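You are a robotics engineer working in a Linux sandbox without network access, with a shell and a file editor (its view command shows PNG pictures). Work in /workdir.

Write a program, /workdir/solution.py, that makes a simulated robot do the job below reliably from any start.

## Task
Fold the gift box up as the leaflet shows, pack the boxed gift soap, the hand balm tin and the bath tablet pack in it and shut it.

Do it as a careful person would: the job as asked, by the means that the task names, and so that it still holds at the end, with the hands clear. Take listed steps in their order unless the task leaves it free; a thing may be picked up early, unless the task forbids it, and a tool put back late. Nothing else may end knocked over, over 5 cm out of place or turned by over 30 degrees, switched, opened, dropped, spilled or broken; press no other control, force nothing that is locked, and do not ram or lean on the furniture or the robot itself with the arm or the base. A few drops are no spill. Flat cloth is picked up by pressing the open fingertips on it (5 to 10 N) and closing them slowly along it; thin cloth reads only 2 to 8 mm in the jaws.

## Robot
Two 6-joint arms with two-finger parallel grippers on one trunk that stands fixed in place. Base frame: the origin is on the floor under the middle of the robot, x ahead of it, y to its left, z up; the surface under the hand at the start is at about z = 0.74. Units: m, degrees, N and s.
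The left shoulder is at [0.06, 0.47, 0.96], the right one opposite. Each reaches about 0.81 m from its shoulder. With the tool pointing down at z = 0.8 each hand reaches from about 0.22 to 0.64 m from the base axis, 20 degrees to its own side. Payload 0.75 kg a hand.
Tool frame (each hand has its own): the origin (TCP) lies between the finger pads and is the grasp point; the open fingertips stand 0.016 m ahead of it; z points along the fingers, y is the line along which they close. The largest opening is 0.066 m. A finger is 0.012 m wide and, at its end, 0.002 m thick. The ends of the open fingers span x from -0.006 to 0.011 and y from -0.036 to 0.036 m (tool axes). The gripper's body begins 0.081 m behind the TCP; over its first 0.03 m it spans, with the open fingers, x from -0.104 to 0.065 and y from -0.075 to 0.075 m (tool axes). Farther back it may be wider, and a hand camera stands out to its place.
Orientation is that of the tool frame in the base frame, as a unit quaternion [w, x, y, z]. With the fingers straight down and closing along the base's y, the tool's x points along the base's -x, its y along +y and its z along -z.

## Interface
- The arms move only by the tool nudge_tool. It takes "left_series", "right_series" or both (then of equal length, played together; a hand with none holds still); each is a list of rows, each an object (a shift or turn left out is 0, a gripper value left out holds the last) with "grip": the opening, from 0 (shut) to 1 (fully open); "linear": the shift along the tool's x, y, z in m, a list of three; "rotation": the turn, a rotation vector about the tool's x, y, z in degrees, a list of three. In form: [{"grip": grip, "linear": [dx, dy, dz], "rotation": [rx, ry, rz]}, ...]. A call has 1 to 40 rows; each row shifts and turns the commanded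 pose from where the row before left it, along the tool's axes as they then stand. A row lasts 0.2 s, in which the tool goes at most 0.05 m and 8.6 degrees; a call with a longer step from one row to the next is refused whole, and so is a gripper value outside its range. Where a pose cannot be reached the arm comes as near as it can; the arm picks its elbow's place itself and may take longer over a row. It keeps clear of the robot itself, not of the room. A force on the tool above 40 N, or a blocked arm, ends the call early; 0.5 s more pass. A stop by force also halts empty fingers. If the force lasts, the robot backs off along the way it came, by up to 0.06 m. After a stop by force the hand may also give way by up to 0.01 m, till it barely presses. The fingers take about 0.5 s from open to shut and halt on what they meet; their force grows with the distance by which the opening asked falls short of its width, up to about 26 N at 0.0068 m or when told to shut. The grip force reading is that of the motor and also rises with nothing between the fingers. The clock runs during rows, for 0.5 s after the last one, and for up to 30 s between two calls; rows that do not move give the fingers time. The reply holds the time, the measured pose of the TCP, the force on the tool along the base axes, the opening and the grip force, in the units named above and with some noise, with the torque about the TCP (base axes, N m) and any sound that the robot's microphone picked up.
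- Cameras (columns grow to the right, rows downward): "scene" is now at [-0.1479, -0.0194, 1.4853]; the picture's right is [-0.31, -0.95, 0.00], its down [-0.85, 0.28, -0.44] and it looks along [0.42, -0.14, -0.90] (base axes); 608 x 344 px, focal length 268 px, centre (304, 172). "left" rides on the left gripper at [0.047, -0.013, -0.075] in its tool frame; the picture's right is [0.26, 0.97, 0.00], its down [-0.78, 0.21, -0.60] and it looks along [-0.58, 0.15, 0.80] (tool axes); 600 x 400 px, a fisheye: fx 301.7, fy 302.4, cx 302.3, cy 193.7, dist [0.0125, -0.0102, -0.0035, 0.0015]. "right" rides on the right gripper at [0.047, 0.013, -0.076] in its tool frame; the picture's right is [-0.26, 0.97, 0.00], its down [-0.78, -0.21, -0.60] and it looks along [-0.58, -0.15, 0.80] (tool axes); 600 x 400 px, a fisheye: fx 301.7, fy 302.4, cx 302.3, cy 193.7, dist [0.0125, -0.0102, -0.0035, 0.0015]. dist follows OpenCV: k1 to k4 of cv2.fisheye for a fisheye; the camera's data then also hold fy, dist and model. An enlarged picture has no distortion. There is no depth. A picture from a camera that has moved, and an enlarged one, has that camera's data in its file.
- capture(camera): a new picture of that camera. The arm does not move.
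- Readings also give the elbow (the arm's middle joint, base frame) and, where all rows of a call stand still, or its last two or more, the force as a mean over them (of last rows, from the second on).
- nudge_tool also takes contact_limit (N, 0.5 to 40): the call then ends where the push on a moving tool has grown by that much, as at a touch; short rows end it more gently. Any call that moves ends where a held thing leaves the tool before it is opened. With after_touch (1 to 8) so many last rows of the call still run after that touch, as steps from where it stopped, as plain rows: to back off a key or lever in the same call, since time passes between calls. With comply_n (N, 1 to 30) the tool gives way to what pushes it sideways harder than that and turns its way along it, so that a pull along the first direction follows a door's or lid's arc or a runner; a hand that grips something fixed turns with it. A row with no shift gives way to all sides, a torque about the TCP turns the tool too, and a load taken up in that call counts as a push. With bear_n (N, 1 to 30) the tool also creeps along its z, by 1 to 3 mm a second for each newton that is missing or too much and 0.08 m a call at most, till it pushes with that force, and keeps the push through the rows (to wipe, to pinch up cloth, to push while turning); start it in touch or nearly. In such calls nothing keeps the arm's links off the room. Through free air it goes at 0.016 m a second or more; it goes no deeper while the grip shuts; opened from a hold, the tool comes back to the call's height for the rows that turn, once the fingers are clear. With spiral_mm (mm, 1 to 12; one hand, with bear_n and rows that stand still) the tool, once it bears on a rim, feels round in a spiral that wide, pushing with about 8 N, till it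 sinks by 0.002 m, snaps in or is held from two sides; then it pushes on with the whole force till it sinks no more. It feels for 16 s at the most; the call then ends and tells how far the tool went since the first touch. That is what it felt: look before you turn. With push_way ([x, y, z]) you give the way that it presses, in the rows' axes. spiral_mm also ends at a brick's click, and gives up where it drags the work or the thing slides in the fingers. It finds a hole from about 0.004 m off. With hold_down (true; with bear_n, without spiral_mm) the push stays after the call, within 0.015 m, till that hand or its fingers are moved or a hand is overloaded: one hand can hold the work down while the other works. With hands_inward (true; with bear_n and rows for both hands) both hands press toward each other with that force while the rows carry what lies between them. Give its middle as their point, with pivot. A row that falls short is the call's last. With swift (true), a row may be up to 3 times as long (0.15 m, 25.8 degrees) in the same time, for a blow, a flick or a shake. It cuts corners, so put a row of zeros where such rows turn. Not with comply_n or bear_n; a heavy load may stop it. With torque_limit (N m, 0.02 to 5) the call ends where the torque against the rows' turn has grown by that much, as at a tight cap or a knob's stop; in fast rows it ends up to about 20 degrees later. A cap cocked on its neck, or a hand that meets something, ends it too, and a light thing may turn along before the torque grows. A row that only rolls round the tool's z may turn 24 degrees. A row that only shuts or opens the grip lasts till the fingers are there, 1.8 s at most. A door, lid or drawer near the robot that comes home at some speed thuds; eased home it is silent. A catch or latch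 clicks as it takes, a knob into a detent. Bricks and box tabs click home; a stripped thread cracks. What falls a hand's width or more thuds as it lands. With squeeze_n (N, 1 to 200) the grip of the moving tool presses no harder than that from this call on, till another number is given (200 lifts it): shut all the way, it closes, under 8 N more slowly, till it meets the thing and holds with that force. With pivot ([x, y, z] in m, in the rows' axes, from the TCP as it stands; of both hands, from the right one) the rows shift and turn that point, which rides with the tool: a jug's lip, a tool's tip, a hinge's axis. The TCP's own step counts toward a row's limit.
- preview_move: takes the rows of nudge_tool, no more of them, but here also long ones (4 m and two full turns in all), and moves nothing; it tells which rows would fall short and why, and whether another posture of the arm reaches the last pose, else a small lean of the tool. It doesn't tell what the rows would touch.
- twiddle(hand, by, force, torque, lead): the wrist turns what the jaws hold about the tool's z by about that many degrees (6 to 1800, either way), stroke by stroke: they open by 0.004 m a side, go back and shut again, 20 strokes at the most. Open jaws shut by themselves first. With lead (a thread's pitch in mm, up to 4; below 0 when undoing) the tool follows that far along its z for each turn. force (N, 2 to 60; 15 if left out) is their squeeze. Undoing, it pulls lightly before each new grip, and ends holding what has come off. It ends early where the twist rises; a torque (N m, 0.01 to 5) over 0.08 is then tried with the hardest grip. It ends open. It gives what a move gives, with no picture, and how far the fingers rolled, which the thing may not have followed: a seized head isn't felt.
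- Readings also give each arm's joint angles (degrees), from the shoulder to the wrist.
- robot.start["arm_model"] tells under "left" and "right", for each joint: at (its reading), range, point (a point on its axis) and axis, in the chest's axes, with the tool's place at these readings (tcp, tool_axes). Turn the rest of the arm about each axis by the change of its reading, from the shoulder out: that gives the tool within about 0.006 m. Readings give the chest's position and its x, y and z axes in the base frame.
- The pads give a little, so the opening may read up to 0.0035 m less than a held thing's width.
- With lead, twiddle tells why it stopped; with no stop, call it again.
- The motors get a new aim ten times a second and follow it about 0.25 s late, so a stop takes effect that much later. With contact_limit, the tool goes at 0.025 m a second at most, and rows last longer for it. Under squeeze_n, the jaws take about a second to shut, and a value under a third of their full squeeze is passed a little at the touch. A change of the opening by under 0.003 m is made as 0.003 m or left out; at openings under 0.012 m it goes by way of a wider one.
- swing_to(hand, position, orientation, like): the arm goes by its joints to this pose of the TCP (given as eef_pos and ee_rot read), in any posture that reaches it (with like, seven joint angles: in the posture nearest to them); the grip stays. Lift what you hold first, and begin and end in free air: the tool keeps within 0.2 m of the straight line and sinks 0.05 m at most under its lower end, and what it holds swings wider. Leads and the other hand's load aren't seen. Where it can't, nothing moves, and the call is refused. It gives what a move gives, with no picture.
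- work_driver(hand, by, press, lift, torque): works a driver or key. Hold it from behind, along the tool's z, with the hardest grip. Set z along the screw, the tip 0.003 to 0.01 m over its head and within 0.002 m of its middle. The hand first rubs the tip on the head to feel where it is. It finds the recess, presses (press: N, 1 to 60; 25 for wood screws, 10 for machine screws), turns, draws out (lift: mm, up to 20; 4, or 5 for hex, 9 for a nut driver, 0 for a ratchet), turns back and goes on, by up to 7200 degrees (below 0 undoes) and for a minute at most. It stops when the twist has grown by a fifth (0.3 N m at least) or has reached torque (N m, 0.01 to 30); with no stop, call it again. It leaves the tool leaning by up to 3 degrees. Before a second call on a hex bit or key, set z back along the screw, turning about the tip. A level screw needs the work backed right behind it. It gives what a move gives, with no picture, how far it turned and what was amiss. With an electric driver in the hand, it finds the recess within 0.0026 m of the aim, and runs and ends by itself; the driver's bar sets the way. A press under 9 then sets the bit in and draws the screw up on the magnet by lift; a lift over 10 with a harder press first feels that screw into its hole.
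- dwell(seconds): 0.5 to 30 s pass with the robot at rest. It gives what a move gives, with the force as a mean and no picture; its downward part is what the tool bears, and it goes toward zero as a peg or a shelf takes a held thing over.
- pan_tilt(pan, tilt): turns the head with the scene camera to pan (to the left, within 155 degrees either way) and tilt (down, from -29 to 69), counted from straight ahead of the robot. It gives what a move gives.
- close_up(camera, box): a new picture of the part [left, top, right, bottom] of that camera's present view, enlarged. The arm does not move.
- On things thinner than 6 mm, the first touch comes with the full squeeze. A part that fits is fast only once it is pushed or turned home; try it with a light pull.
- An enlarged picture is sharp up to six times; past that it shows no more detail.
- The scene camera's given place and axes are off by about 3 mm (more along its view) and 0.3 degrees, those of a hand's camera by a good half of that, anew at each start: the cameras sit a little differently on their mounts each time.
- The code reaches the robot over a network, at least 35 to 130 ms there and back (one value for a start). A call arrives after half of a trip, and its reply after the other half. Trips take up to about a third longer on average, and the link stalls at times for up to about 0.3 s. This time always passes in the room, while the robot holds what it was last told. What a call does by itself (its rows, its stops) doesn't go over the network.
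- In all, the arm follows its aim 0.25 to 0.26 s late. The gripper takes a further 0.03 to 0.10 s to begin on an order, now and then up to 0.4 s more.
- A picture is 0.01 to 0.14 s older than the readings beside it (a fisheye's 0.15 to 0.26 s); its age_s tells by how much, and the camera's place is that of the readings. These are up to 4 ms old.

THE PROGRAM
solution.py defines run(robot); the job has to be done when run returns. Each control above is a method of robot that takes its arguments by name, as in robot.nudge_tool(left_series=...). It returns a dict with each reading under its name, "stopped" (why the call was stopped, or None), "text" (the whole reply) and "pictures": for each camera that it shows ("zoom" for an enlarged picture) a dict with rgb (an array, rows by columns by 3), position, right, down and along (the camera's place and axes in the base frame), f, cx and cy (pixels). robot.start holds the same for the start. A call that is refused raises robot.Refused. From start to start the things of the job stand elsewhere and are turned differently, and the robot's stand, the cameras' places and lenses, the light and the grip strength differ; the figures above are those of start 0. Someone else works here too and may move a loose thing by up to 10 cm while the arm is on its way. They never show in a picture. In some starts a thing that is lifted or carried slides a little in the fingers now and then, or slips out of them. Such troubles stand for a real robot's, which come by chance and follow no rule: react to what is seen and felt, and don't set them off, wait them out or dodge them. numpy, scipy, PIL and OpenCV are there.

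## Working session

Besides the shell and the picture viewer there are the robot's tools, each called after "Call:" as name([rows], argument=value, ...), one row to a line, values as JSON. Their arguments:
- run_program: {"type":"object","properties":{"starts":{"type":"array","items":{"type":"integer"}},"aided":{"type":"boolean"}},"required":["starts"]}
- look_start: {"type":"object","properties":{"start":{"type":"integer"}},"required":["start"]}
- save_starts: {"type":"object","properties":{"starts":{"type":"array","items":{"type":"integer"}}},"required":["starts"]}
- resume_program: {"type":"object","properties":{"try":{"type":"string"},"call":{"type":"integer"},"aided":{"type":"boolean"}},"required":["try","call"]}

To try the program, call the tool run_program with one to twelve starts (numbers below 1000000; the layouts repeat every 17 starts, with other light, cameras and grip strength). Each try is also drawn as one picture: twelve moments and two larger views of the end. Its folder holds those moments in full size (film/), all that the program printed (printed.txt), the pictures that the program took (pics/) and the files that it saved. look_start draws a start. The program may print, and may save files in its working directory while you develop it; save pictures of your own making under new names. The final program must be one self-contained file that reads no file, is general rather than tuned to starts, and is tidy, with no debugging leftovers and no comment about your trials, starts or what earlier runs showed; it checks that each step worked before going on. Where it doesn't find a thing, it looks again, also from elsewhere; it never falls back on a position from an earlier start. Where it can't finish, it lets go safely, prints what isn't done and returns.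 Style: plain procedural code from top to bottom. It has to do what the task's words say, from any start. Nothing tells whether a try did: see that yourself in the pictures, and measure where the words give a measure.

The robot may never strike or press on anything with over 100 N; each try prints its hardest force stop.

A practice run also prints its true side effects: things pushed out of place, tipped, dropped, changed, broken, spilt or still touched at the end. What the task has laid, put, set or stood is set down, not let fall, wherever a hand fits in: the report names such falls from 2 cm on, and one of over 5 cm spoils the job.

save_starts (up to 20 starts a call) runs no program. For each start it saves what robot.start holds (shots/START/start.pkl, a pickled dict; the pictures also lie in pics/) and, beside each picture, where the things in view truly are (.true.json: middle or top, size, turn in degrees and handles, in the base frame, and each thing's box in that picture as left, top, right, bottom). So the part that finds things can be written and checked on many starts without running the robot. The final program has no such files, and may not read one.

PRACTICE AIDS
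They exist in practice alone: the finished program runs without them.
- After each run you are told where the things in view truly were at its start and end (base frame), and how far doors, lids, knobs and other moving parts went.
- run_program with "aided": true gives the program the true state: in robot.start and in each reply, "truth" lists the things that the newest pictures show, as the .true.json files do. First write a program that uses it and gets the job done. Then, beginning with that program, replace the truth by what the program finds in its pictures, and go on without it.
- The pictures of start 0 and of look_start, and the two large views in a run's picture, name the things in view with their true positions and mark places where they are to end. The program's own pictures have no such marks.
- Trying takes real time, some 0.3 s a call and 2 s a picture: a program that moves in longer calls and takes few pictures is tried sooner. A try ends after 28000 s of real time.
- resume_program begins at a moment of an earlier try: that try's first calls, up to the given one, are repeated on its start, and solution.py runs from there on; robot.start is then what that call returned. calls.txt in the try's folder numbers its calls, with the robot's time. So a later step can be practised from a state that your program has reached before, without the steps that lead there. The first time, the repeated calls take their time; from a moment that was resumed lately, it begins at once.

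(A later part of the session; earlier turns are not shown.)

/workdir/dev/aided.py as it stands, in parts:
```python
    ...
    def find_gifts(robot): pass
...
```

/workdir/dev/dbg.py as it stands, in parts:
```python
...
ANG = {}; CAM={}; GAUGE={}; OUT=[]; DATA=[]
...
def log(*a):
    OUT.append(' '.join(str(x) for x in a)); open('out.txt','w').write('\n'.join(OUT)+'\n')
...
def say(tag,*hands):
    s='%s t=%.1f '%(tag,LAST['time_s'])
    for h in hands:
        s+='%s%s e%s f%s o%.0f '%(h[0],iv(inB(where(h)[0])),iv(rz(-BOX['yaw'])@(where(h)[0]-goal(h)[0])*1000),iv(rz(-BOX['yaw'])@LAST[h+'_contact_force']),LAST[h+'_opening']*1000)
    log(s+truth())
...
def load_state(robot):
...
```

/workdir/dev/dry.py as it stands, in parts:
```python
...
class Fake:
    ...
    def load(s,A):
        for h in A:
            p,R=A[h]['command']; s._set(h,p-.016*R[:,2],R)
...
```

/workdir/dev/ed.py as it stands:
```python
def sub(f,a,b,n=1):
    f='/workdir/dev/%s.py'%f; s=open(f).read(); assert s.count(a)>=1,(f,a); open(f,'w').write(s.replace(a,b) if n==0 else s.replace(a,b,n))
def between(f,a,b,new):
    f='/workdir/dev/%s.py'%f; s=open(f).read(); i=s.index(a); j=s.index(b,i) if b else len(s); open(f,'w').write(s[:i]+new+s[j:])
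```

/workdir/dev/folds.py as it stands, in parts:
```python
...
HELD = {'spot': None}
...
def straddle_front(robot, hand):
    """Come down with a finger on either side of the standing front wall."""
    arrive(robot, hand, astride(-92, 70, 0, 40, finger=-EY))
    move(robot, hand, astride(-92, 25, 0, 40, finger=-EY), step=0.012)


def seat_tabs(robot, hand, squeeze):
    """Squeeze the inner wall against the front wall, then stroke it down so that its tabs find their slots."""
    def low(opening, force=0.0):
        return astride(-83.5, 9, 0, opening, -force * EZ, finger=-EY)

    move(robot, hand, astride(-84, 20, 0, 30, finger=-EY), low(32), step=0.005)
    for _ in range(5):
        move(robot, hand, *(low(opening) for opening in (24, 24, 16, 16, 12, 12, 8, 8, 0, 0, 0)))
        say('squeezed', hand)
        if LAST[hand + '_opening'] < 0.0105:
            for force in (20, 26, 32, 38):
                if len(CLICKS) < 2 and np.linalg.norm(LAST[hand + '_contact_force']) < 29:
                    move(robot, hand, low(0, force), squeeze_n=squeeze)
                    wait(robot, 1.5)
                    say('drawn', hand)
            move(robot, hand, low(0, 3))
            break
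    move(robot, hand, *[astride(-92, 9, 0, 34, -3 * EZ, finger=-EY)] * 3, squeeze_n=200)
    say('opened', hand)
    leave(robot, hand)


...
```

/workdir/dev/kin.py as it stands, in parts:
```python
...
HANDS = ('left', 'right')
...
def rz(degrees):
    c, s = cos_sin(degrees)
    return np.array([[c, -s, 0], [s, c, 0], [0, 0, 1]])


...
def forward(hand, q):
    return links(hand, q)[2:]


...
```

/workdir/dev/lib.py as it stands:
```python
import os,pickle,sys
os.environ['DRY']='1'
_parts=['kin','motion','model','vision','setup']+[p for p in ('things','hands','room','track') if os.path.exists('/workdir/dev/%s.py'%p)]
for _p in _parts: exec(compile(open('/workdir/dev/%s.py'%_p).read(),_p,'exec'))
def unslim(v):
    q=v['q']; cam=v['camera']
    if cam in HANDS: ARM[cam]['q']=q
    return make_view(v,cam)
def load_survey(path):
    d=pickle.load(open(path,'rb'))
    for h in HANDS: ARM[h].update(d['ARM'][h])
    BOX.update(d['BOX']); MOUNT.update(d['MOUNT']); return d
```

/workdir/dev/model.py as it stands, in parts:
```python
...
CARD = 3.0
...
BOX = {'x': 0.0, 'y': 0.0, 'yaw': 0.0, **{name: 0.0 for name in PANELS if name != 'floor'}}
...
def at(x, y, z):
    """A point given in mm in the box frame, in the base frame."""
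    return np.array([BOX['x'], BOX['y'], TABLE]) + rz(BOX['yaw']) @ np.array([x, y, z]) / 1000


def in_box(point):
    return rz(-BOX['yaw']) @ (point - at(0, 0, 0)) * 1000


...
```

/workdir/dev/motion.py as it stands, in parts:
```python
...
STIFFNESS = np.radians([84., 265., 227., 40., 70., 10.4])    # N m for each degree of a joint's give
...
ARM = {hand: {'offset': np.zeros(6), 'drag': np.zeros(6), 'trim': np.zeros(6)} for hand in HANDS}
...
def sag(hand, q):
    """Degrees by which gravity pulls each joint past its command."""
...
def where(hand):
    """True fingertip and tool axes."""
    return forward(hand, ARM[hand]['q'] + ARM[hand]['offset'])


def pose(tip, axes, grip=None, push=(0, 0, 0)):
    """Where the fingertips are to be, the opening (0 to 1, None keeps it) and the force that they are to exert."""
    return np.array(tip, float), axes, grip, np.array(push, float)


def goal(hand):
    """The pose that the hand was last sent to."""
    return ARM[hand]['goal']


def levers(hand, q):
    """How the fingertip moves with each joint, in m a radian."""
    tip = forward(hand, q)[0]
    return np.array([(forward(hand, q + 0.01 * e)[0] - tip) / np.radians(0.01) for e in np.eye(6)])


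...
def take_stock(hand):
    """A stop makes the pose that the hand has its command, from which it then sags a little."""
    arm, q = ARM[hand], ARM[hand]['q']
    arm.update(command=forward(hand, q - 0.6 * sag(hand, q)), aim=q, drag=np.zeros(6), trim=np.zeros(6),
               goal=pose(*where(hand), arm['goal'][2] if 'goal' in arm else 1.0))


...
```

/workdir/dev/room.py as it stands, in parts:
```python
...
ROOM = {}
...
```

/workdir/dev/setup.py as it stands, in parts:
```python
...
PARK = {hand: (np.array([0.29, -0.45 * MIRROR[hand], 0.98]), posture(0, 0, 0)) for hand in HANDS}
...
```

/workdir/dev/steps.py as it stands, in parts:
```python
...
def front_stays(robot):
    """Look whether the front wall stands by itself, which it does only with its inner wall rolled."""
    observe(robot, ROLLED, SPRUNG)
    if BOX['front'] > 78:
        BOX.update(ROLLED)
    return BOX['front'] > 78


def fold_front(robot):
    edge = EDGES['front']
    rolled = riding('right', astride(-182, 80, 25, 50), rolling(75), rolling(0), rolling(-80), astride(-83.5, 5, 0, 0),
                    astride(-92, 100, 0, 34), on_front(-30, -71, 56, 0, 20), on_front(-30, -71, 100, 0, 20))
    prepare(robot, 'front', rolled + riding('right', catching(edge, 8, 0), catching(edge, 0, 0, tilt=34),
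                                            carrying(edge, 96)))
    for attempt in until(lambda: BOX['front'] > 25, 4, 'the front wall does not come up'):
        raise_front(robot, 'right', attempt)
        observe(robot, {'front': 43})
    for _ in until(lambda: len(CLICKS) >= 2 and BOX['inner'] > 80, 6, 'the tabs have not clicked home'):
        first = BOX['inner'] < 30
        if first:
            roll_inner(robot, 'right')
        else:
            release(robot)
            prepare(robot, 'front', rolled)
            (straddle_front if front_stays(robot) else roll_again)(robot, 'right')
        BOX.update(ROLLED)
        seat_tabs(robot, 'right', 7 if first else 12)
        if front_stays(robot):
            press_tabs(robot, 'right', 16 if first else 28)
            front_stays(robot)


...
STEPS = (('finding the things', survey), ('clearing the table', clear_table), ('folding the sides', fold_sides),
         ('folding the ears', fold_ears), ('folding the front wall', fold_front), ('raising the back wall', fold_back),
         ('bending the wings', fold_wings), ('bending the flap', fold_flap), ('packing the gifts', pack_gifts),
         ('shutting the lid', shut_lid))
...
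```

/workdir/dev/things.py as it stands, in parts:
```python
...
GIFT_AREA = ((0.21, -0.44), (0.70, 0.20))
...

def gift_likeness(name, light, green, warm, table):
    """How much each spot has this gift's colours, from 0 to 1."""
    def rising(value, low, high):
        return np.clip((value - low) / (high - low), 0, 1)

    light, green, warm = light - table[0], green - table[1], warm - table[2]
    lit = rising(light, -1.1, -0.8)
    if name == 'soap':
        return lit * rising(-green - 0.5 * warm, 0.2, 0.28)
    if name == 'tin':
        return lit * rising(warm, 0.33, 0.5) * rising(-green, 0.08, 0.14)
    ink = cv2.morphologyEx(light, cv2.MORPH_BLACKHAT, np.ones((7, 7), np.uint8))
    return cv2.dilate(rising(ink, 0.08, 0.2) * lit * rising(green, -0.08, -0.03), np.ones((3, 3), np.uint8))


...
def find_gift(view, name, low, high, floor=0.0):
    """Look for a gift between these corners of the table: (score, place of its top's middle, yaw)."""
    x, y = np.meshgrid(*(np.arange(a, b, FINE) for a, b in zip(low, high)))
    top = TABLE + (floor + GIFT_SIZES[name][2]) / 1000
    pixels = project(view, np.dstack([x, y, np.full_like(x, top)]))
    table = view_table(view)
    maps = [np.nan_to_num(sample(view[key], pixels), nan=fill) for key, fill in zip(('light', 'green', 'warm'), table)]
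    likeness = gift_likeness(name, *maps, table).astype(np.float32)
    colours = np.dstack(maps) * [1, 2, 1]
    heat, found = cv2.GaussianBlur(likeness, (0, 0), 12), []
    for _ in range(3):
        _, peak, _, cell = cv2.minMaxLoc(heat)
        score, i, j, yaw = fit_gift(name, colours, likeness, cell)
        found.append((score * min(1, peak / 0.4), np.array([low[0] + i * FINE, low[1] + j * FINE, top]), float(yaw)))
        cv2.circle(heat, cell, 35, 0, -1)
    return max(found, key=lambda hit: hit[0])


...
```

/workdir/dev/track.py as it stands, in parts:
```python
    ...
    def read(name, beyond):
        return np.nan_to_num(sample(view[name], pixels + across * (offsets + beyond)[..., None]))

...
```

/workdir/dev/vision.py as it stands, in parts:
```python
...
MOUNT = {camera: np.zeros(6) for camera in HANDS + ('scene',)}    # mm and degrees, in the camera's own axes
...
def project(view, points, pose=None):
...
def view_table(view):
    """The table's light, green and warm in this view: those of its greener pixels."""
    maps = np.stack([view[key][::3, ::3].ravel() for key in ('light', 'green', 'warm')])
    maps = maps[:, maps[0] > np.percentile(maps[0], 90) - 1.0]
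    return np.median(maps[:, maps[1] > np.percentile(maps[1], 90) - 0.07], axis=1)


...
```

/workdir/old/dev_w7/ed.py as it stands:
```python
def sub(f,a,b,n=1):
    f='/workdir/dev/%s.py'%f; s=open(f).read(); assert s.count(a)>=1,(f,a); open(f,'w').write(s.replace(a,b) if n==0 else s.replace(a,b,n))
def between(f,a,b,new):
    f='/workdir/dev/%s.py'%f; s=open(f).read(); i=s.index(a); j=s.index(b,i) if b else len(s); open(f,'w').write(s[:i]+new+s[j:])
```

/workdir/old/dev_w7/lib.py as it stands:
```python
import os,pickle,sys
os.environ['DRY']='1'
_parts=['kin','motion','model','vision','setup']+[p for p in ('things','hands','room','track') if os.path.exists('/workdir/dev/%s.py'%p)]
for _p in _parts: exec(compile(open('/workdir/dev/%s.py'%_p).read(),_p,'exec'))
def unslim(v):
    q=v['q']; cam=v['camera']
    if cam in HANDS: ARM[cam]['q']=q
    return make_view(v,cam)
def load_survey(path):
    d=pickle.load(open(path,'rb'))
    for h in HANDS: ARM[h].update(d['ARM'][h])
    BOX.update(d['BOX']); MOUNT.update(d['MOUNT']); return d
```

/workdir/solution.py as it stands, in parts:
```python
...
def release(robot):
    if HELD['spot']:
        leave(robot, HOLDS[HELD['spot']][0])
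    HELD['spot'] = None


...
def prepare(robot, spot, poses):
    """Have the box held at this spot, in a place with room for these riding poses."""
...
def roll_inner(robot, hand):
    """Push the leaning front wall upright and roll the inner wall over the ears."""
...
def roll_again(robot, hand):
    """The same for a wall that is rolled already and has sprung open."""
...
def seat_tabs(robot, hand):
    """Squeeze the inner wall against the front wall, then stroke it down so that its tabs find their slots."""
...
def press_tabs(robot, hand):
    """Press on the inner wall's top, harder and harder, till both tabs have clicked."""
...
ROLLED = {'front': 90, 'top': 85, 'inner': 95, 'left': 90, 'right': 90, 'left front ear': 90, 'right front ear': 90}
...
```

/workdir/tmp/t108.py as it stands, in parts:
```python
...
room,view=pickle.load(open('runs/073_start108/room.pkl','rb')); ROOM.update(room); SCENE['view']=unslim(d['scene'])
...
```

View /workdir/tmp/sheet.png

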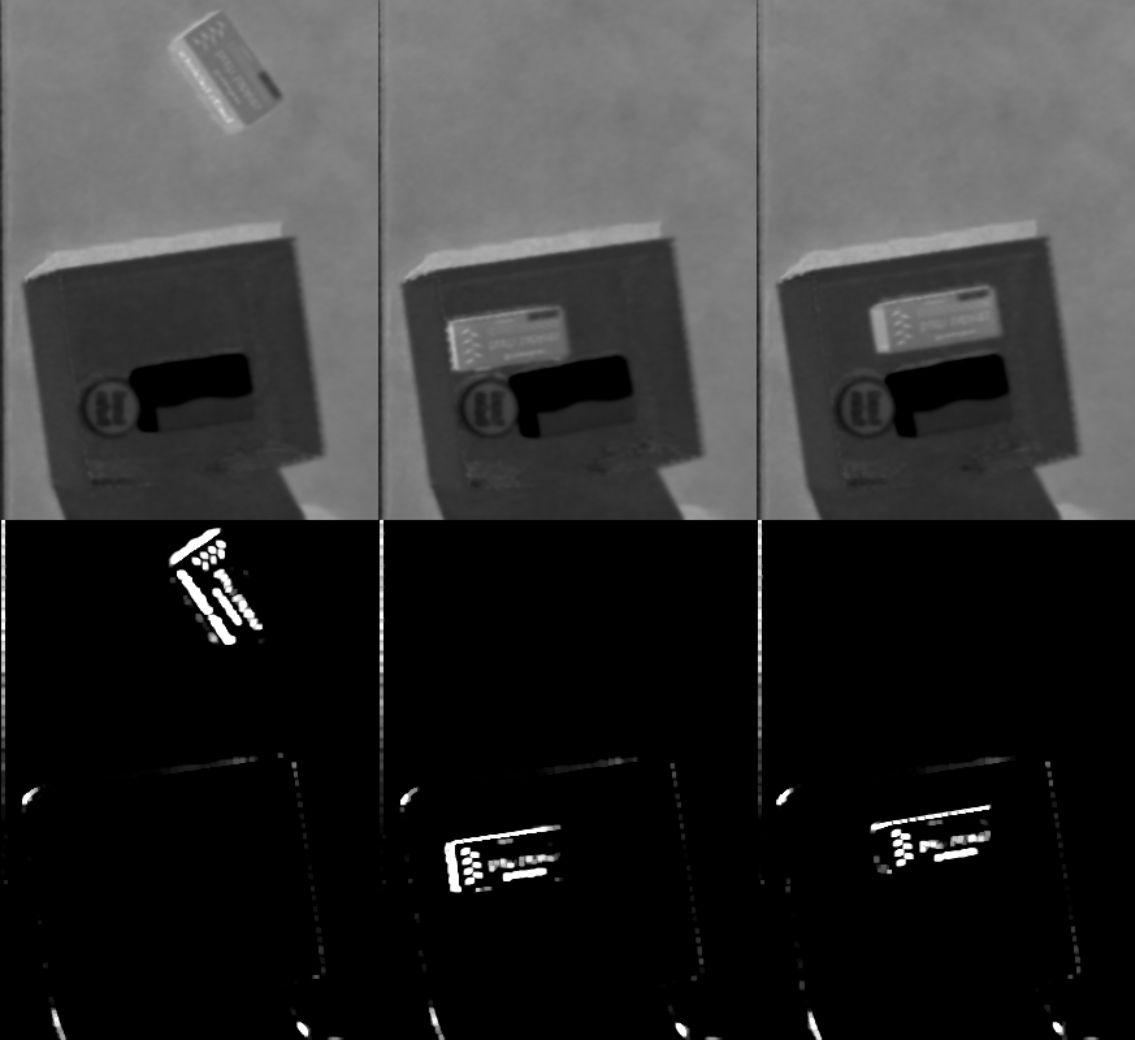

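```bash
cd /workdir && cat > dev/tgift.py <<'E'
exec(open('/workdir/dev/lib.py').read())
import glob
TRUE={'soap':'boxed gift soap','tin':'hand balm tin','tablets':'bath tablet pack'}
for run in sys.argv[1:]:
 for r in sorted(glob.glob('/workdir/runs/'+run)):
  s=r[14:]
  for f in sorted(glob.glob(r+'/obs_*_gifts.pkl')):
    d=pickle.load(open(f,'rb')); MOUNT.update(d['MOUNT']); BOX.update(d['BOX']); v=unslim(d['view'])
    if BOX['inner']<80 or d['d'] is None: continue
    if os.path.exists(r+'/room.pkl'): ROOM.update(pickle.load(open(r+'/room.pkl','rb'))[0])
    for n in ['tablets']:
        sc,p,y=find_gift(v,n,*GIFT_AREA); t=[t for t in d['truth'] if t['name']==TRUE[n]]
        pk=np.abs(in_box(p)[:2]).max()<80
        if pk: _,p,y=find_gift(v,n,p[:2]-.07,p[:2]+.07,CARD)
        s+=' | %s%.2f'%('IN'*int(pk),sc)
        if t: e=1000*(p[:2]-t[0]['centre'][:2]-d['d'][:2]); s+=' %.0f,%.0f,%.0f'%(*e,0 if n=='tin' else (y-t[0]['yaw']+90)%180-90)
  print(s)
E
python3 dev/tgift.py '070*' '073*' '063*' > tmp/g_old.txt
python3 - <<'E'
exec(open('dev/ed.py').read())
sub('things','''def gift_likeness(name, light, green, warm, table):
    """How much each spot has this gift's colours, from 0 to 1."""''','''def gift_likeness(name, light, green, warm, table, boxed):
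    """How much each spot has this gift's colours, from 0 to 1. The tablets are as green as the table, so outside the
    box only their print counts."""''')
sub('things','''    ink = cv2.morphologyEx(light, cv2.MORPH_BLACKHAT, np.ones((7, 7), np.uint8))
    return cv2.dilate(rising(ink, 0.08, 0.2) * lit * rising(green, -0.08, -0.03), np.ones((3, 3), np.uint8))''',
'''    ink = rising(cv2.morphologyEx(light, cv2.MORPH_BLACKHAT, np.ones((7, 7), np.uint8)), 0.08, 0.2)
    return cv2.dilate(np.maximum(ink, boxed) * lit * rising(green, -0.08, -0.03), np.ones((3, 3), np.uint8))''')
sub('things','''    pixels = project(view, np.dstack([x, y, np.full_like(x, top)]))
    table = view_table(view)
''','''    points = np.dstack([x, y, np.full_like(x, top)])
    boxed = (np.abs((points - at(0, 0, 0)) @ rz(BOX['yaw'])).max(2) < 0.074) & (BOX['inner'] > 80)
    pixels, table = project(view, points), view_table(view)
''')
sub('things','gift_likeness(name, *maps, table)','gift_likeness(name, *maps, table, boxed)')
E
python3 dev/tgift.py '070*' '073*' '063*' > tmp/g_new.txt; paste -d'\n' tmp/g_old.txt tmp/g_new.txt | cut -c1-170; sed -i '/^ims=\[\]/,$d' tmp/t108.py; python3 tmp/t108.py | grep tablets
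```

```text
070_start46 | 0.56 -2,1,0 | 0.56 -2,1,0 | IN0.61 -1,-0,0
070_start46 | 0.56 -2,1,0 | 0.56 -2,1,0 | IN0.67 -1,-0,0
070_start47 | 0.59 -3,0,1 | 0.54 -3,1,1 | IN0.52 -1,1,-1
070_start47 | 0.59 -3,0,1 | 0.54 -3,1,1 | IN0.63 -1,0,0
070_start48 | 0.62 1,1,0 | 0.62 1,1,0 | IN0.75 1,-0,1
070_start48 | 0.62 1,1,0 | 0.62 1,1,0 | IN0.75 1,-0,1
070_start49 | 0.60 0,0,-1 | 0.60 0,1,1 | 0.60 0,1,1 | 0.60 0,1,1 | IN0.71 0,0,2
070_start49 | 0.60 0,0,-1 | 0.60 0,1,1 | 0.60 0,1,1 | 0.60 0,1,1 | IN0.73 0,0,2
070_start50 | 0.55 -2,-0,-1 | 0.55 -2,-0,-1 | IN0.68 -1,-0,0
070_start50 | 0.55 -2,-0,-1 | 0.55 -2,-0,-1 | IN0.68 -1,-0,0
070_start56 | 0.62 1,1,2 | 0.61 1,1,2 | IN0.73 1,1,1
070_start56 | 0.62 1,1,2 | 0.61 1,1,2 | IN0.73 1,1,1
070_start59 | 0.60 -3,1,0 | 0.60 -3,1,0 | IN0.75 -1,1,1
070_start59 | 0.60 -3,1,0 | 0.60 -3,1,0 | IN0.75 -1,1,1
070_start61 | 0.63 0,1,0 | 0.63 0,1,0 | IN0.67 0,1,0
070_start61 | 0.63 0,1,0 | 0.63 0,1,0 | IN0.72 0,1,0
073_start108 | 0.53 -2,1,0 | 0.53 -2,1,0 | IN0.40 -35,6,11 | IN0.39 -1,1,1
073_start108 | 0.53 -2,1,0 | 0.53 -2,1,0 | IN0.57 -1,0,0 | IN0.63 -1,0,0
073_start112 | 0.59 0,2,-1 | 0.59 0,2,-1 | IN0.68 0,-0,1
073_start112 | 0.59 0,2,-1 | 0.59 0,2,-1 | IN0.71 0,-0,1
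063_start19
063_start19
063_start21 | 0.60 -0,2,0 | 0.59 -1,2,0 | 0.59 -0,2,0 | 0.59 -1,2,0 | 0.59 -0,2,0 | IN0.53 -0,1,-1
063_start21 | 0.60 -0,2,0 | 0.59 -1,2,0 | 0.59 -0,2,0 | 0.59 -1,2,0 | 0.59 -0,2,0 | IN0.64 -0,1,-1
063_start22
063_start22
063_start24
063_start24
063_start29 | 0.59 -2,-0,0 | 0.60 -2,-0,0 | IN0.69 -1,-0,0
063_start29 | 0.59 -2,-0,0 | 0.60 -2,-0,0 | IN0.69 -1,-0,0
063_start31 | 0.61 1,1,0 | 0.61 1,1,0 | IN0.69 1,-0,1
063_start31 | 0.61 1,1,0 | 0.61 1,1,0 | IN0.69 1,-0,1
561 tablets 0.52 [  88. -219.   20.] 55.0 | 0.53 [  85. -219.   23.] 55.0
577 tablets 0.52 [  88. -219.   20.] 55.0 | 0.52 [  85. -219.   23.] 55.0
599 tablets 0.58 [-19. -25.  20.] 173.0 | 0.59 [-21. -24.  23.] 171.0
607 tablets 0.63 [ 23. -34.  20.] 170.0 | 0.64 [ 21. -34.  23.] 171.0
```

```bash
cd /workdir && cat > dev/x_t.py <<'E'
def run(robot):
    load_state(robot); ANG.clear()
    if np.linalg.norm(where('left')[0]-PARK['left'][0])<.03:
        HELD['spot']=None
        for h in HANDS: take_stock(h)
    else:
        ARM['left']['goal']=pose(*where('left'),goal('left')[2],goal('left')[3])
        q=ARM['left']['q']; ARM['left']['aim']=q
        ARM['left']['command']=forward('left',q+levers('left',q)@goal('left')[3]/STIFFNESS-sag('left',q))
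    front_stays(robot); front_stays(robot); find_gifts(robot)
    for what,step in STEPS[4:]:
        say('==== '+what); step(robot)
    log(ANG)
E
./mk x_t run=073_start112 t=674.5
```

```text
  NEAR before end {'swing right card': '-15(0,-45,133)'}
dry ok: calls 184 drags 2 time 344 cpu 13
resume 073_start112 call [('386', 's')] 674.8
```

Call:
resume_program(try="072_start112", call=384, aided=true)

```text
start 112: the program ran to its end; ended at 1124 s after 249 calls; force stops 0; side effects: none; picture: runs/079_start112/film.png
truly, at the start (base frame, m): gift box middle [0.414, 0.246, 0.741], turned 1.0 degrees; boxed gift soap middle [0.27, -0.099, 0.751], turned 109.0 degrees; gift box inside top [0.414, 0.248, 0.743], turned 1.0 degrees; hand balm tin middle [0.509, -0.038, 0.75], turned -21.0 degrees; bath tablet pack middle [0.425, -0.127, 0.75], turned 17.0 degrees; gift box front wall middle [0.415, 0.138, 0.741], turned to -0.0 degrees (shut 90.0, open 0.0); gift box left side middle [0.301, 0.244, 0.741], turned to -0.0 degrees (shut 90.0, open 0.0); gift box wall top middle [0.416, 0.108, 0.741], turned to -0.0 degrees (shut 90.0, open 0.0); gift box left front ear middle [0.302, 0.137, 0.741], turned to -0.0 degrees (shut 90.0, open 0.0); gift box back wall middle [0.412, 0.354, 0.741], turned to -0.0 degrees (shut 90.0, open 0.0); gift box right side middle [0.527, 0.247, 0.741], turned to -0.0 degrees (shut 90.0, open 0.0); gift box inner wall middle [0.416, 0.078, 0.741], turned to -0.0 degrees (shut 90.0, open 0.0); gift box right front ear middle [0.528, 0.14, 0.741], turned to -0.0 degrees (shut 90.0, open 0.0); gift box left back ear middle [0.299, 0.352, 0.741], turned to 0.0 degrees (shut 90.0, open 0.0); gift box right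 back ear middle [0.525, 0.355, 0.741], turned to 0.0 degrees (shut 90.0, open 0.0); leaflet middle [0.694, 0.2, 0.873], turned -96.0 degrees
truly, at the end (base frame, m): gift box middle [0.33, -0.031, 0.741], turned -7.0 degrees; gift box inside top [0.33, -0.03, 0.743], turned -7.0 degrees; gift box wall top middle [0.319, -0.109, 0.794], turned to 91.4 degrees (shut 90.0, open 0.0); gift box front wall middle [0.319, -0.112, 0.768], turned to 89.5 degrees (shut 90.0, open 0.0); gift box right front ear middle [0.376, -0.116, 0.768], turned to 89.6 degrees (shut 90.0, open 0.0); gift box inner wall middle [0.32, -0.105, 0.768], turned to 87.8 degrees (shut 90.0, open 0.0); gift box lid flap middle [0.32, -0.101, 0.766], turned to 86.2 degrees (shut 90.0, open 0.0)
truly, parts that move: gift box front wall turns from 90 (shut) to 0 (open) degrees: -0 at the start, -0 to 90.5 on the way, 89.5 at the end; gift box left side turns from 90 (shut) to 0 (open) degrees: -0 at the start, -0 to 90 on the way, 89.9 at the end; gift box wall top turns from 90 (shut) to 0 (open) degrees: -0 at the start, -0 to 94.3 on the way, 91.4 at the end; gift box left front ear turns from 90 (shut) to 0 (open) degrees: -0 at the start, -0 to 89.6 on the way, 89.6 at the end; gift box back wall turns from 90 (shut) to 0 (open) degrees: -0 at the start, -0 to 90.5 on the way, 88.7 at the end; gift box right side turns from 90 (shut) to 0 (open) degrees: -0 at the start, -0 to 90.3 on the way, 89.6 at the end; gift box inner wall turns from 90 (shut) to 0 (open) degrees: -0 at the start, -0 to 109.5 on the way, 87.8 at the end; gift box right front ear turns from 90 (shut) to 0 (open) degrees: -0 at the start, -0 to 90 on the way, 89.6 at the end
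```

Call:
resume_program(try="072_start112", call=420, aided=true)

```text
start 112: the program ran to its end; ended at 1212 s after 251 calls; force stops 0; side effects: none; picture: runs/080_start112/film.png
truly, at the start (base frame, m): gift box middle [0.414, 0.246, 0.741], turned 1.0 degrees; boxed gift soap middle [0.27, -0.099, 0.751], turned 109.0 degrees; gift box inside top [0.414, 0.248, 0.743], turned 1.0 degrees; hand balm tin middle [0.509, -0.038, 0.75], turned -21.0 degrees; bath tablet pack middle [0.425, -0.127, 0.75], turned 17.0 degrees; gift box front wall middle [0.415, 0.138, 0.741], turned to -0.0 degrees (shut 90.0, open 0.0); gift box left side middle [0.301, 0.244, 0.741], turned to -0.0 degrees (shut 90.0, open 0.0); gift box wall top middle [0.416, 0.108, 0.741], turned to -0.0 degrees (shut 90.0, open 0.0); gift box left front ear middle [0.302, 0.137, 0.741], turned to -0.0 degrees (shut 90.0, open 0.0); gift box back wall middle [0.412, 0.354, 0.741], turned to -0.0 degrees (shut 90.0, open 0.0); gift box right side middle [0.527, 0.247, 0.741], turned to -0.0 degrees (shut 90.0, open 0.0); gift box inner wall middle [0.416, 0.078, 0.741], turned to -0.0 degrees (shut 90.0, open 0.0); gift box right front ear middle [0.528, 0.14, 0.741], turned to -0.0 degrees (shut 90.0, open 0.0); gift box left back ear middle [0.299, 0.352, 0.741], turned to 0.0 degrees (shut 90.0, open 0.0); gift box right back ear middle [0.525, 0.355, 0.741], turned to 0.0 degrees (shut 90.0, open 0.0); leaflet middle [0.694, 0.2, 0.873], turned -96.0 degrees
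truly, at the end (base frame, m): gift box middle [0.332, -0.029, 0.741], turned -9.0 degrees; gift box inside top [0.333, -0.027, 0.743], turned -9.0 degrees; gift box wall top middle [0.321, -0.106, 0.795], turned to 88.3 degrees (shut 90.0, open 0.0); gift box front wall middle [0.32, -0.11, 0.768], turned to 89.5 degrees (shut 90.0, open 0.0); gift box right front ear middle [0.377, -0.115, 0.768], turned to 89.6 degrees (shut 90.0, open 0.0); gift box inner wall middle [0.321, -0.102, 0.769], turned to 90.9 degrees (shut 90.0, open 0.0); gift box left front ear middle [0.264, -0.098, 0.768], turned to 89.6 degrees (shut 90.0, open 0.0); gift box lid flap middle [0.322, -0.099, 0.766], turned to 87.1 degrees (shut 90.0, open 0.0)
truly, parts that move: gift box front wall turns from 90 (shut) to 0 (open) degrees: -0 at the start, -0 to 90.5 on the way, 89.5 at the end; gift box left side turns from 90 (shut) to 0 (open) degrees: -0 at the start, -0 to 91.4 on the way, 90.1 at the end; gift box wall top turns from 90 (shut) to 0 (open) degrees: -0 at the start, -0 to 91 on the way, 88.3 at the end; gift box left front ear turns from 90 (shut) to 0 (open) degrees: -0 at the start, -0 to 90 on the way, 89.6 at the end; gift box back wall turns from 90 (shut) to 0 (open) degrees: -0 at the start, -0 to 90.5 on the way, 89.6 at the end; gift box right side turns from 90 (shut) to 0 (open) degrees: -0 at the start, -0 to 91.9 on the way, 89.5 at the end; gift box inner wall turns from 90 (shut) to 0 (open) degrees: -0 at the start, -0 to 114.1 on the way, 90.9 at the end; gift box right front ear turns from 90 (shut) to 0 (open) degrees: -0 at the start, -0 to 90 on the way, 89.6 at the end
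```

```bash
cd /workdir && for r in 079 080; do awk '/raising the back/{exit} {print}' runs/${r}_start112/out.txt | cut -c1-140; tail -3 runs/${r}_start112/out.txt | cut -c1-400; done
```

```text
  !! 4.86 times; it has an f, cx and cy of its own
OBS t=663.6 @(380,36,-3) 234 0.93  moved(-17,-39,-2) | err(1,1,0) I=109 T=70
OBS t=663.6 @(380,36,-3) 233 0.94  moved(0,0,0) | err(1,1,0) 
OBS t=663.6 @(380,36,-3) 235 0.93  moved(0,0,0) | err(1,1,0) 
GIFTS soap(288,-310)109 e(1,1) tin(488,-310)0 e(1,1) tablets(392,-230)14 e(1,1)
==== folding the front wall t=663.6 
plan 20 t=663.6 
plan 20 t=676.5 
OBS t=682.2 @(379,36,-3) 238 0.93  moved(0,0,0) | err(1,1,0) 
OBS t=682.2 @(380,35,-3) 242 0.93  moved(0,0,0) | err(1,0,0) 
squeezed t=694.6 r(-40,-79,7) e(1,4,-2) f(7,16,-2) o9 box=378,31,1 y-3 t0 I=110 T=71
drawn t=698.1 r(-40,-79,7) e(0,4,-2) f(7,14,6) o8 
drawn t=701.4 r(-40,-79,7) e(0,4,-2) f(6,12,12) o8 I=108 T=73
drawn t=704.5 r(-40,-79,6) e(0,4,-3) f(5,11,16) o8 I=104 T=76
  !! heard: click, click
drawn t=707.8 r(-40,-79,6) e(0,4,-3) f(6,12,21) o8 I=100 T=80
opened t=711.1 r(-44,-76,6) e(-4,-1,-3) f(-4,-10,3) o34 box=378,30,1 y-3 t0 I=99
OBS t=714.8 @(379,34,-3) 230 0.98 R:92 moved(0,-2,0) | err(2,1,0) 
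pressed 16 t=726.8 r(-30,-75,56) e(0,0,0) f(2,5,19) o20 T=89 I=90
pressed 20 t=728.2 r(-30,-75,56) e(0,0,0) f(-1,2,22) o20 T=90
pressed 24 t=729.6 r(-30,-75,56) e(0,0,0) f(2,4,25) o20 T=91 I=88
pressed 28 t=731.1 r(-30,-75,55) e(0,0,-1) f(3,7,31) o20 T=94 I=86
OBS t=736.1 @(379,34,-3) 226 0.98 R:92 moved(0,0,0) | err(2,1,0) I=85
home t=1113.2 r(2,-79,48) e(-2,-1,-1) f(0,0,7) o46 
OBS t=1123.9 @(331,-27,-8) 234 0.85 D:87 P:73 moved(-2,-5,0) | err(1,1,-1) P?73/86 
{'box': ([0.33, -0.031, 0.741], -7.0, 0), 'right side': 90.3, 'right back ear': 90.0, 'inner wall': 87.6, 'left back ear': 90.0, 'right front ear': 89.6, 'front wall': 89.8, 'wall top': 91.5, 'left side': 90.0, 'lid': 92.6, 'lid flap': 86.2, 'back wall': 90.5, 'right lid wing': 96.0, 'left lid wing': 96.1, 'left front ear': 89.6}
  !! 4.90 times; it has an f, cx and cy of its own
OBS t=738.1 @(389,70,-3) 237 0.95 F:48 R:94 moved(-7,-4,-2) | err(2,0,1) I=65 T=31
OBS t=738.1 @(389,70,-3) 241 0.95  moved(0,0,0) | err(2,0,1) 
GIFTS soap(288,-310)109 e(1,1) tin(488,-310)0 e(1,1) tablets(392,-230)14 e(1,1)
==== folding the front wall t=738.1 
plan 18 t=738.1 
plan 18 t=749.2 box=389,65,2 y-4 t0
OBS t=754.9 @(390,69,-3) 243 0.95  moved(1,-1,0) | err(2,1,1) 
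OBS t=754.9 @(391,69,-3) 242 0.95  moved(0,0,0) | err(2,1,1) 
pushed t=764.9 r(-42,-56,60) e(-1,1,1) f(-6,-9,3) o66 lf=90 F=89 rf=90
rolled t=768.4 r(-41,-71,24) e(-1,5,3) f(5,12,0) o16 box=390,68,1 y-5 t0 I=106 T=62
  !! stopped in row 4 (right hand): the held thing left the tool; the commanded pose is now the measured one
squeezed t=774.0 r(-42,-82,11) e(-2,1,2) f(5,13,1) o8 box=388,61,2 y-4 t0 F=90 I=114 T=66
drawn t=777.8 r(-43,-83,10) e(-2,0,1) f(1,5,10) o9 box=387,60,2 y-4 t0
drawn t=781.0 r(-43,-84,9) e(-3,-1,0) f(4,8,15) o9 I=111 T=69
drawn t=784.7 r(-44,-84,6) e(-3,-1,-3) f(4,10,16) o9 box=387,59,2 y-4 t0 I=110 T=70
  !! heard: click, click
drawn t=788.1 r(-44,-84,5) e(-3,-1,-4) f(-1,0,22) o9 box=387,59,1 y-4 t0 I=100 T=80
opened t=791.5 r(-42,-76,10) e(-2,-2,1) f(-5,-11,2) o34 box=386,57,1 y-3 t0
OBS t=795.3 @(387,60,-3) 222 0.99 R:93 moved(-3,-8,0) | err(1,0,0) 
pressed 16 t=809.1 r(-31,-76,57) e(-1,-1,1) f(2,2,18) o20 I=98
pressed 20 t=810.5 r(-31,-76,56) e(-1,0,0) f(3,3,20) o20 T=86 I=93
pressed 24 t=812.0 r(-31,-76,56) e(-1,0,0) f(5,6,26) o20 T=90 I=89
pressed 28 t=813.4 r(-31,-76,56) e(-1,0,0) f(6,9,30) o20 
OBS t=818.4 @(387,60,-3) 226 0.96 R:93 moved(0,0,0) | err(1,0,0) 
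home t=1201.1 r(2,-78,48) e(-2,0,-1) f(-1,1,6) o46 
OBS t=1211.9 @(334,-25,-9) 223 0.85 D:87 P:87 moved(-2,-7,-1) | err(2,1,0) 
{'box': ([0.332, -0.029, 0.741], -9.0, 0), 'right side': 89.4, 'right back ear': 90.0, 'left back ear': 90.0, 'right front ear': 89.6, 'left side': 90.3, 'front wall': 90.2, 'inner wall': 90.9, 'left front ear': 89.6, 'wall top': 88.3, 'lid': 92.6, 'lid flap': 87.5, 'back wall': 90.5, 'right lid wing': 95.7, 'left lid wing': 95.7}
```

```bash
cd /workdir && python3 - <<'E'
exec(open('dev/ed.py').read())
sub('folds','for force in (20, 26, 32, 38):','for force in (20, 26, 32, 38, 44):')
sub('steps','''        first = BOX['inner'] < 30
        if first:
            roll_inner(robot, 'right')
        else:
            release(robot)
            prepare(robot, 'front', rolled)
            (straddle_front if front_stays(robot) else roll_again)(robot, 'right')
        BOX.update(ROLLED)
        seat_tabs(robot, 'right', 7 if first else 12)
        if front_stays(robot):
            press_tabs(robot, 'right', 16 if first else 28)
''','''        again = BOX['inner'] > 30
        if again:
            release(robot)
            prepare(robot, 'front', rolled)
        sprung = again and not front_stays(robot)
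        if sprung:
            roll_again(robot, 'right')
        elif again:
            straddle_front(robot, 'right')
        else:
            roll_inner(robot, 'right')
        BOX.update(ROLLED)
        seat_tabs(robot, 'right', 12 if sprung else 7)
        if front_stays(robot):
            press_tabs(robot, 'right', 24 if again else 16)
''')
E
./mk x_full dry=0,5,10,14 | cut -c1-160; ./final; cp solution.py old/final_b.py; md5sum solution.py; diff old/final_a.py solution.py | grep -c '^[<>]'; grep -n "say(\|DEBUG\|pickle\|open(" solution.py; python3 -c "import solution"
```

```text
--- start 0
The gift box is folded, packed and shut.
  NEAR before end {'swing right card': '-15(0,-45,133)'}
dry ok: calls 391 drags 7 time 748 cpu 63
--- start 5
The gift box is folded, packed and shut.
  NEAR before end {'swing right card': '-15(0,-45,133)'}
dry ok: calls 438 drags 11 time 825 cpu 82
--- start 10
The gift box is folded, packed and shut.
  NEAR before end {'swing right card': '-15(0,-45,133)'}
dry ok: calls 410 drags 9 time 786 cpu 72
--- start 14
The gift box is folded, packed and shut.
  NEAR before end {'swing right card': '-15(0,-45,133)'}
dry ok: calls 468 drags 13 time 882 cpu 81
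unused: [] twice: []
undefined: {'trouble'}
1996 lines; long: []
a76c3454d03a1317799652c752cbbe8b  solution.py
73
```

Call:
run_program(starts=[114,115,116,117,118,119,120,121,122,123,124,129])

```text
start 114: the program ran to its end; ended at 975 s after 577 calls; force stops 0; side effects: none; picture: runs/081_start114/film.png
truly, at the start (base frame, m): gift box middle [0.415, 0.059, 0.741], turned 35.0 degrees; boxed gift soap middle [0.433, -0.231, 0.751], turned 111.0 degrees; gift box inside top [0.414, 0.06, 0.743], turned 35.0 degrees; hand balm tin middle [0.339, -0.325, 0.75], turned -60.0 degrees; bath tablet pack middle [0.343, -0.187, 0.75], turned 66.0 degrees; gift box back wall middle [0.354, 0.148, 0.741], turned to -0.0 degrees (shut 90.0, open 0.0); gift box left back ear middle [0.261, 0.083, 0.741], turned to 0.0 degrees (shut 90.0, open 0.0); gift box left side middle [0.322, -0.006, 0.741], turned to -0.0 degrees (shut 90.0, open 0.0); gift box lid middle [0.295, 0.233, 0.741], turned to 0.0 degrees (shut 90.0, open 0.0); gift box right back ear middle [0.447, 0.212, 0.741], turned to 0.0 degrees (shut 90.0, open 0.0); gift box left lid wing middle [0.209, 0.177, 0.741], turned to 0.0 degrees (shut 90.0, open 0.0); gift box right side middle [0.508, 0.124, 0.741], turned to -0.0 degrees (shut 90.0, open 0.0); gift box front wall middle [0.477, -0.03, 0.741], turned to -0.0 degrees (shut 90.0, open 0.0); gift box left front ear middle [0.384, -0.094, 0.741], turned to -0.0 degrees (shut 90.0, open 0.0); gift box right lid wing middle [0.377, 0.294, 0.741], turned to 0.0 degrees (shut 90.0, open 0.0); gift box wall top middle [0.494, -0.054, 0.741], turned to -0.0 degrees (shut 90.0, open 0.0)
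truly, at the end (base frame, m): gift box middle [0.331, -0.021, 0.741], turned -9.0 degrees; boxed gift soap middle [0.361, -0.003, 0.754], turned 172.0 degrees; gift box inside top [0.332, -0.019, 0.743], turned -9.0 degrees; gift box wall top middle [0.319, -0.099, 0.795], turned to 90.5 degrees (shut 90.0, open 0.0); gift box front wall middle [0.318, -0.102, 0.768], turned to 89.5 degrees (shut 90.0, open 0.0); gift box right front ear middle [0.375, -0.108, 0.768], turned to 89.6 degrees (shut 90.0, open 0.0); gift box inner wall middle [0.319, -0.095, 0.768], turned to 88.7 degrees (shut 90.0, open 0.0); gift box lid flap middle [0.32, -0.091, 0.766], turned to 87.1 degrees (shut 90.0, open 0.0); gift box left front ear middle [0.262, -0.089, 0.768], turned to 89.6 degrees (shut 90.0, open 0.0); gift box left back ear middle [0.287, 0.065, 0.768], turned to 89.6 degrees (shut 90.0, open 0.0)
truly, parts that move: gift box back wall turns from 90 (shut) to 0 (open) degrees: -0 at the start, -1.2 to 90.4 on the way, 89.7 at the end; gift box left back ear turns from 90 (shut) to 0 (open) degrees: 0 at the start, -56.6 to 144.9 on the way, 89.6 at the end; gift box left side turns from 90 (shut) to 0 (open) degrees: -0 at the start, -0 to 154.2 on the way, 89.5 at the end; gift box lid turns from 90 (shut) to 0 (open) degrees: 0 at the start, -8.3 to 93 on the way, 93 at the end; gift box right back ear turns from 90 (shut) to 0 (open) degrees: 0 at the start, -63.3 to 146.5 on the way, 89.6 at the end; gift box left lid wing turns from 90 (shut) to 0 (open) degrees: 0 at the start, 0 to 165.2 on the way, 97.4 at the end; gift box right side turns from 90 (shut) to 0 (open) degrees: -0 at the start, -0 to 157.7 on the way, 89.9 at the end; gift box front wall turns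 from 90 (shut) to 0 (open) degrees: -0 at the start, -0 to 90.5 on the way, 89.5 at the end
The gift box is folded, packed and shut.

start 115: the program ran to its end; ended at 1006 s after 588 calls; force stops 0; side effects: none; picture: runs/081_start115/film.png
truly, at the start (base frame, m): gift box middle [0.322, 0.106, 0.741], turned 9.0 degrees; boxed gift soap middle [0.34, -0.24, 0.751], turned 61.0 degrees; gift box inside top [0.322, 0.108, 0.743], turned 9.0 degrees; hand balm tin middle [0.32, -0.147, 0.75], turned -97.0 degrees; bath tablet pack middle [0.52, -0.106, 0.75], turned 116.0 degrees; gift box left side middle [0.21, 0.088, 0.741], turned to -0.0 degrees (shut 90.0, open 0.0); gift box front wall middle [0.339, -0.001, 0.741], turned to -0.0 degrees (shut 90.0, open 0.0); gift box left front ear middle [0.227, -0.018, 0.741], turned to -0.0 degrees (shut 90.0, open 0.0); gift box back wall middle [0.305, 0.213, 0.741], turned to -0.0 degrees (shut 90.0, open 0.0); gift box left back ear middle [0.194, 0.195, 0.741], turned to 0.0 degrees (shut 90.0, open 0.0); gift box inner wall middle [0.348, -0.06, 0.741], turned to -0.0 degrees (shut 90.0, open 0.0); gift box wall top middle [0.343, -0.031, 0.741], turned to -0.0 degrees (shut 90.0, open 0.0); gift box right side middle [0.434, 0.123, 0.741], turned to -0.0 degrees (shut 90.0, open 0.0); gift box right front ear middle [0.45, 0.017, 0.741], turned to -0.0 degrees (shut 90.0, open 0.0); gift box right back ear middle [0.417, 0.23, 0.741], turned to 0.0 degrees (shut 90.0, open 0.0); gift box lid middle [0.289, 0.315, 0.741], turned to 0.0 degrees (shut 90.0, open 0.0)
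truly, at the end (base frame, m): gift box middle [0.337, -0.024, 0.741], turned -9.0 degrees; gift box inside top [0.338, -0.022, 0.743], turned -9.0 degrees; bath tablet pack middle [0.309, -0.049, 0.753], turned -11.0 degrees; gift box wall top middle [0.325, -0.101, 0.795], turned to 89.8 degrees (shut 90.0, open 0.0); gift box front wall middle [0.325, -0.104, 0.768], turned to 89.5 degrees (shut 90.0, open 0.0); gift box right front ear middle [0.382, -0.11, 0.768], turned to 89.6 degrees (shut 90.0, open 0.0); gift box inner wall middle [0.326, -0.097, 0.768], turned to 89.4 degrees (shut 90.0, open 0.0); gift box lid flap middle [0.326, -0.094, 0.766], turned to 87.5 degrees (shut 90.0, open 0.0); gift box left front ear middle [0.268, -0.092, 0.768], turned to 89.6 degrees (shut 90.0, open 0.0)
truly, parts that move: gift box left side turns from 90 (shut) to 0 (open) degrees: -0 at the start, -0 to 151.6 on the way, 89.5 at the end; gift box front wall turns from 90 (shut) to 0 (open) degrees: -0 at the start, -0 to 90.5 on the way, 89.5 at the end; gift box left front ear turns from 90 (shut) to 0 (open) degrees: -0 at the start, -47.7 to 146.8 on the way, 89.6 at the end; gift box back wall turns from 90 (shut) to 0 (open) degrees: -0 at the start, -1.1 to 90.5 on the way, 89.9 at the end; gift box left back ear turns from 90 (shut) to 0 (open) degrees: 0 at the start, -47.7 to 143.9 on the way, 89.6 at the end; gift box inner wall turns from 90 (shut) to 0 (open) degrees: -0 at the start, -0 to 109.8 on the way, 89.4 at the end; gift box wall top turns from 90 (shut) to 0 (open) degrees: -0 at the start, -0 to 97 on the way, 89.8 at the end; gift box right side turns from 90 (shut) to 0 (open) degrees: -0 at the start, -0 to 157.5 on the way, 89.5 at the end
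The gift box is folded, packed and shut.

start 116: the program ran to its end; ended at 1097 s after 644 calls; force stops 0; side effects: none; picture: runs/081_start116/film.png
truly, at the start (base frame, m): gift box middle [0.271, 0.22, 0.741], turned -18.0 degrees; boxed gift soap middle [0.319, -0.089, 0.751], turned 72.0 degrees; gift box inside top [0.271, 0.222, 0.743], turned -18.0 degrees; hand balm tin middle [0.544, -0.024, 0.75], turned 69.0 degrees; bath tablet pack middle [0.462, 0.086, 0.75], turned 164.0 degrees; gift box right front ear middle [0.345, 0.083, 0.741], turned to -0.0 degrees (shut 90.0, open 0.0); gift box inner wall middle [0.219, 0.061, 0.741], turned to -0.0 degrees (shut 90.0, open 0.0); gift box wall top middle [0.228, 0.089, 0.741], turned to -0.0 degrees (shut 90.0, open 0.0); gift box front wall middle [0.237, 0.117, 0.741], turned to -0.0 degrees (shut 90.0, open 0.0); gift box right lid wing middle [0.435, 0.393, 0.741], turned to 0.0 degrees (shut 90.0, open 0.0); leaflet middle [0.663, 0.291, 0.873], turned -79.0 degrees; gift box right back ear middle [0.412, 0.288, 0.741], turned to 0.0 degrees (shut 90.0, open 0.0); gift box right side middle [0.378, 0.185, 0.741], turned to -0.0 degrees (shut 90.0, open 0.0); gift box lid middle [0.336, 0.421, 0.741], turned to 0.0 degrees (shut 90.0, open 0.0); gift box back wall middle [0.304, 0.323, 0.741], turned to -0.0 degrees (shut 90.0, open 0.0); gift box lid flap middle [0.367, 0.515, 0.741], turned to 0.0 degrees (shut 90.0, open 0.0)
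truly, at the end (base frame, m): gift box middle [0.332, -0.026, 0.741], turned -9.0 degrees; gift box inside top [0.332, -0.024, 0.743], turned -9.0 degrees; hand balm tin middle [0.295, 0.006, 0.753], turned 65.0 degrees; bath tablet pack middle [0.304, -0.049, 0.753], turned -9.0 degrees; gift box wall top middle [0.32, -0.103, 0.794], turned to 90.8 degrees (shut 90.0, open 0.0); gift box front wall middle [0.319, -0.106, 0.768], turned to 89.5 degrees (shut 90.0, open 0.0); gift box right front ear middle [0.377, -0.112, 0.768], turned to 89.6 degrees (shut 90.0, open 0.0); gift box inner wall middle [0.321, -0.099, 0.768], turned to 88.4 degrees (shut 90.0, open 0.0); gift box lid flap middle [0.321, -0.096, 0.766], turned to 87.6 degrees (shut 90.0, open 0.0); leaflet middle [0.664, 0.291, 0.873], turned -79.0 degrees
truly, parts that move: gift box right front ear turns from 90 (shut) to 0 (open) degrees: -0 at the start, -67.1 to 147.7 on the way, 89.6 at the end; gift box inner wall turns from 90 (shut) to 0 (open) degrees: -0 at the start, -0 to 109.4 on the way, 88.4 at the end; gift box wall top turns from 90 (shut) to 0 (open) degrees: -0 at the start, -0 to 97 on the way, 90.8 at the end; gift box front wall turns from 90 (shut) to 0 (open) degrees: -0 at the start, -0 to 90.5 on the way, 89.5 at the end; gift box right lid wing turns from 90 (shut) to 0 (open) degrees: 0 at the start, 0 to 160.6 on the way, 94.7 at the end; gift box right back ear turns from 90 (shut) to 0 (open) degrees: 0 at the start, -62.9 to 145 on the way, 89.6 at the end; gift box right side turns from 90 (shut) to 0 (open) degrees: -0 at the start, -0 to 157.4 on the way, 89.5 at the end; gift box lid turns from 90 (shut) to 0 (open) degrees: 0 at the start, -7.5 to 92.6 on the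 way, 92.5 at the end
The gift box is folded, packed and shut.

start 117: the program ran to its end; ended at 1086 s after 605 calls; force stops 0; side effects: none; picture: runs/081_start117/film.png
truly, at the start (base frame, m): gift box middle [0.324, 0.164, 0.741], turned -12.0 degrees; boxed gift soap middle [0.392, -0.099, 0.751], turned 127.0 degrees; gift box inside top [0.324, 0.166, 0.743], turned -12.0 degrees; hand balm tin middle [0.289, -0.209, 0.75], turned -162.0 degrees; bath tablet pack middle [0.388, -0.205, 0.75], turned -159.0 degrees; gift box inner wall middle [0.288, 0.0, 0.741], turned to -0.0 degrees (shut 90.0, open 0.0); gift box right front ear middle [0.411, 0.035, 0.741], turned to -0.0 degrees (shut 90.0, open 0.0); gift box front wall middle [0.3, 0.058, 0.741], turned to -0.0 degrees (shut 90.0, open 0.0); gift box wall top middle [0.294, 0.029, 0.741], turned to -0.0 degrees (shut 90.0, open 0.0); gift box right side middle [0.434, 0.14, 0.741], turned to -0.0 degrees (shut 90.0, open 0.0); gift box left side middle [0.213, 0.188, 0.741], turned to -0.0 degrees (shut 90.0, open 0.0); gift box left front ear middle [0.19, 0.083, 0.741], turned to -0.0 degrees (shut 90.0, open 0.0); gift box back wall middle [0.347, 0.27, 0.741], turned to -0.0 degrees (shut 90.0, open 0.0); gift box right back ear middle [0.457, 0.245, 0.741], turned to 0.0 degrees (shut 90.0, open 0.0); leaflet middle [0.625, 0.085, 0.873], turned -106.0 degrees; gift box left back ear middle [0.236, 0.293, 0.741], turned to 0.0 degrees (shut 90.0, open 0.0)
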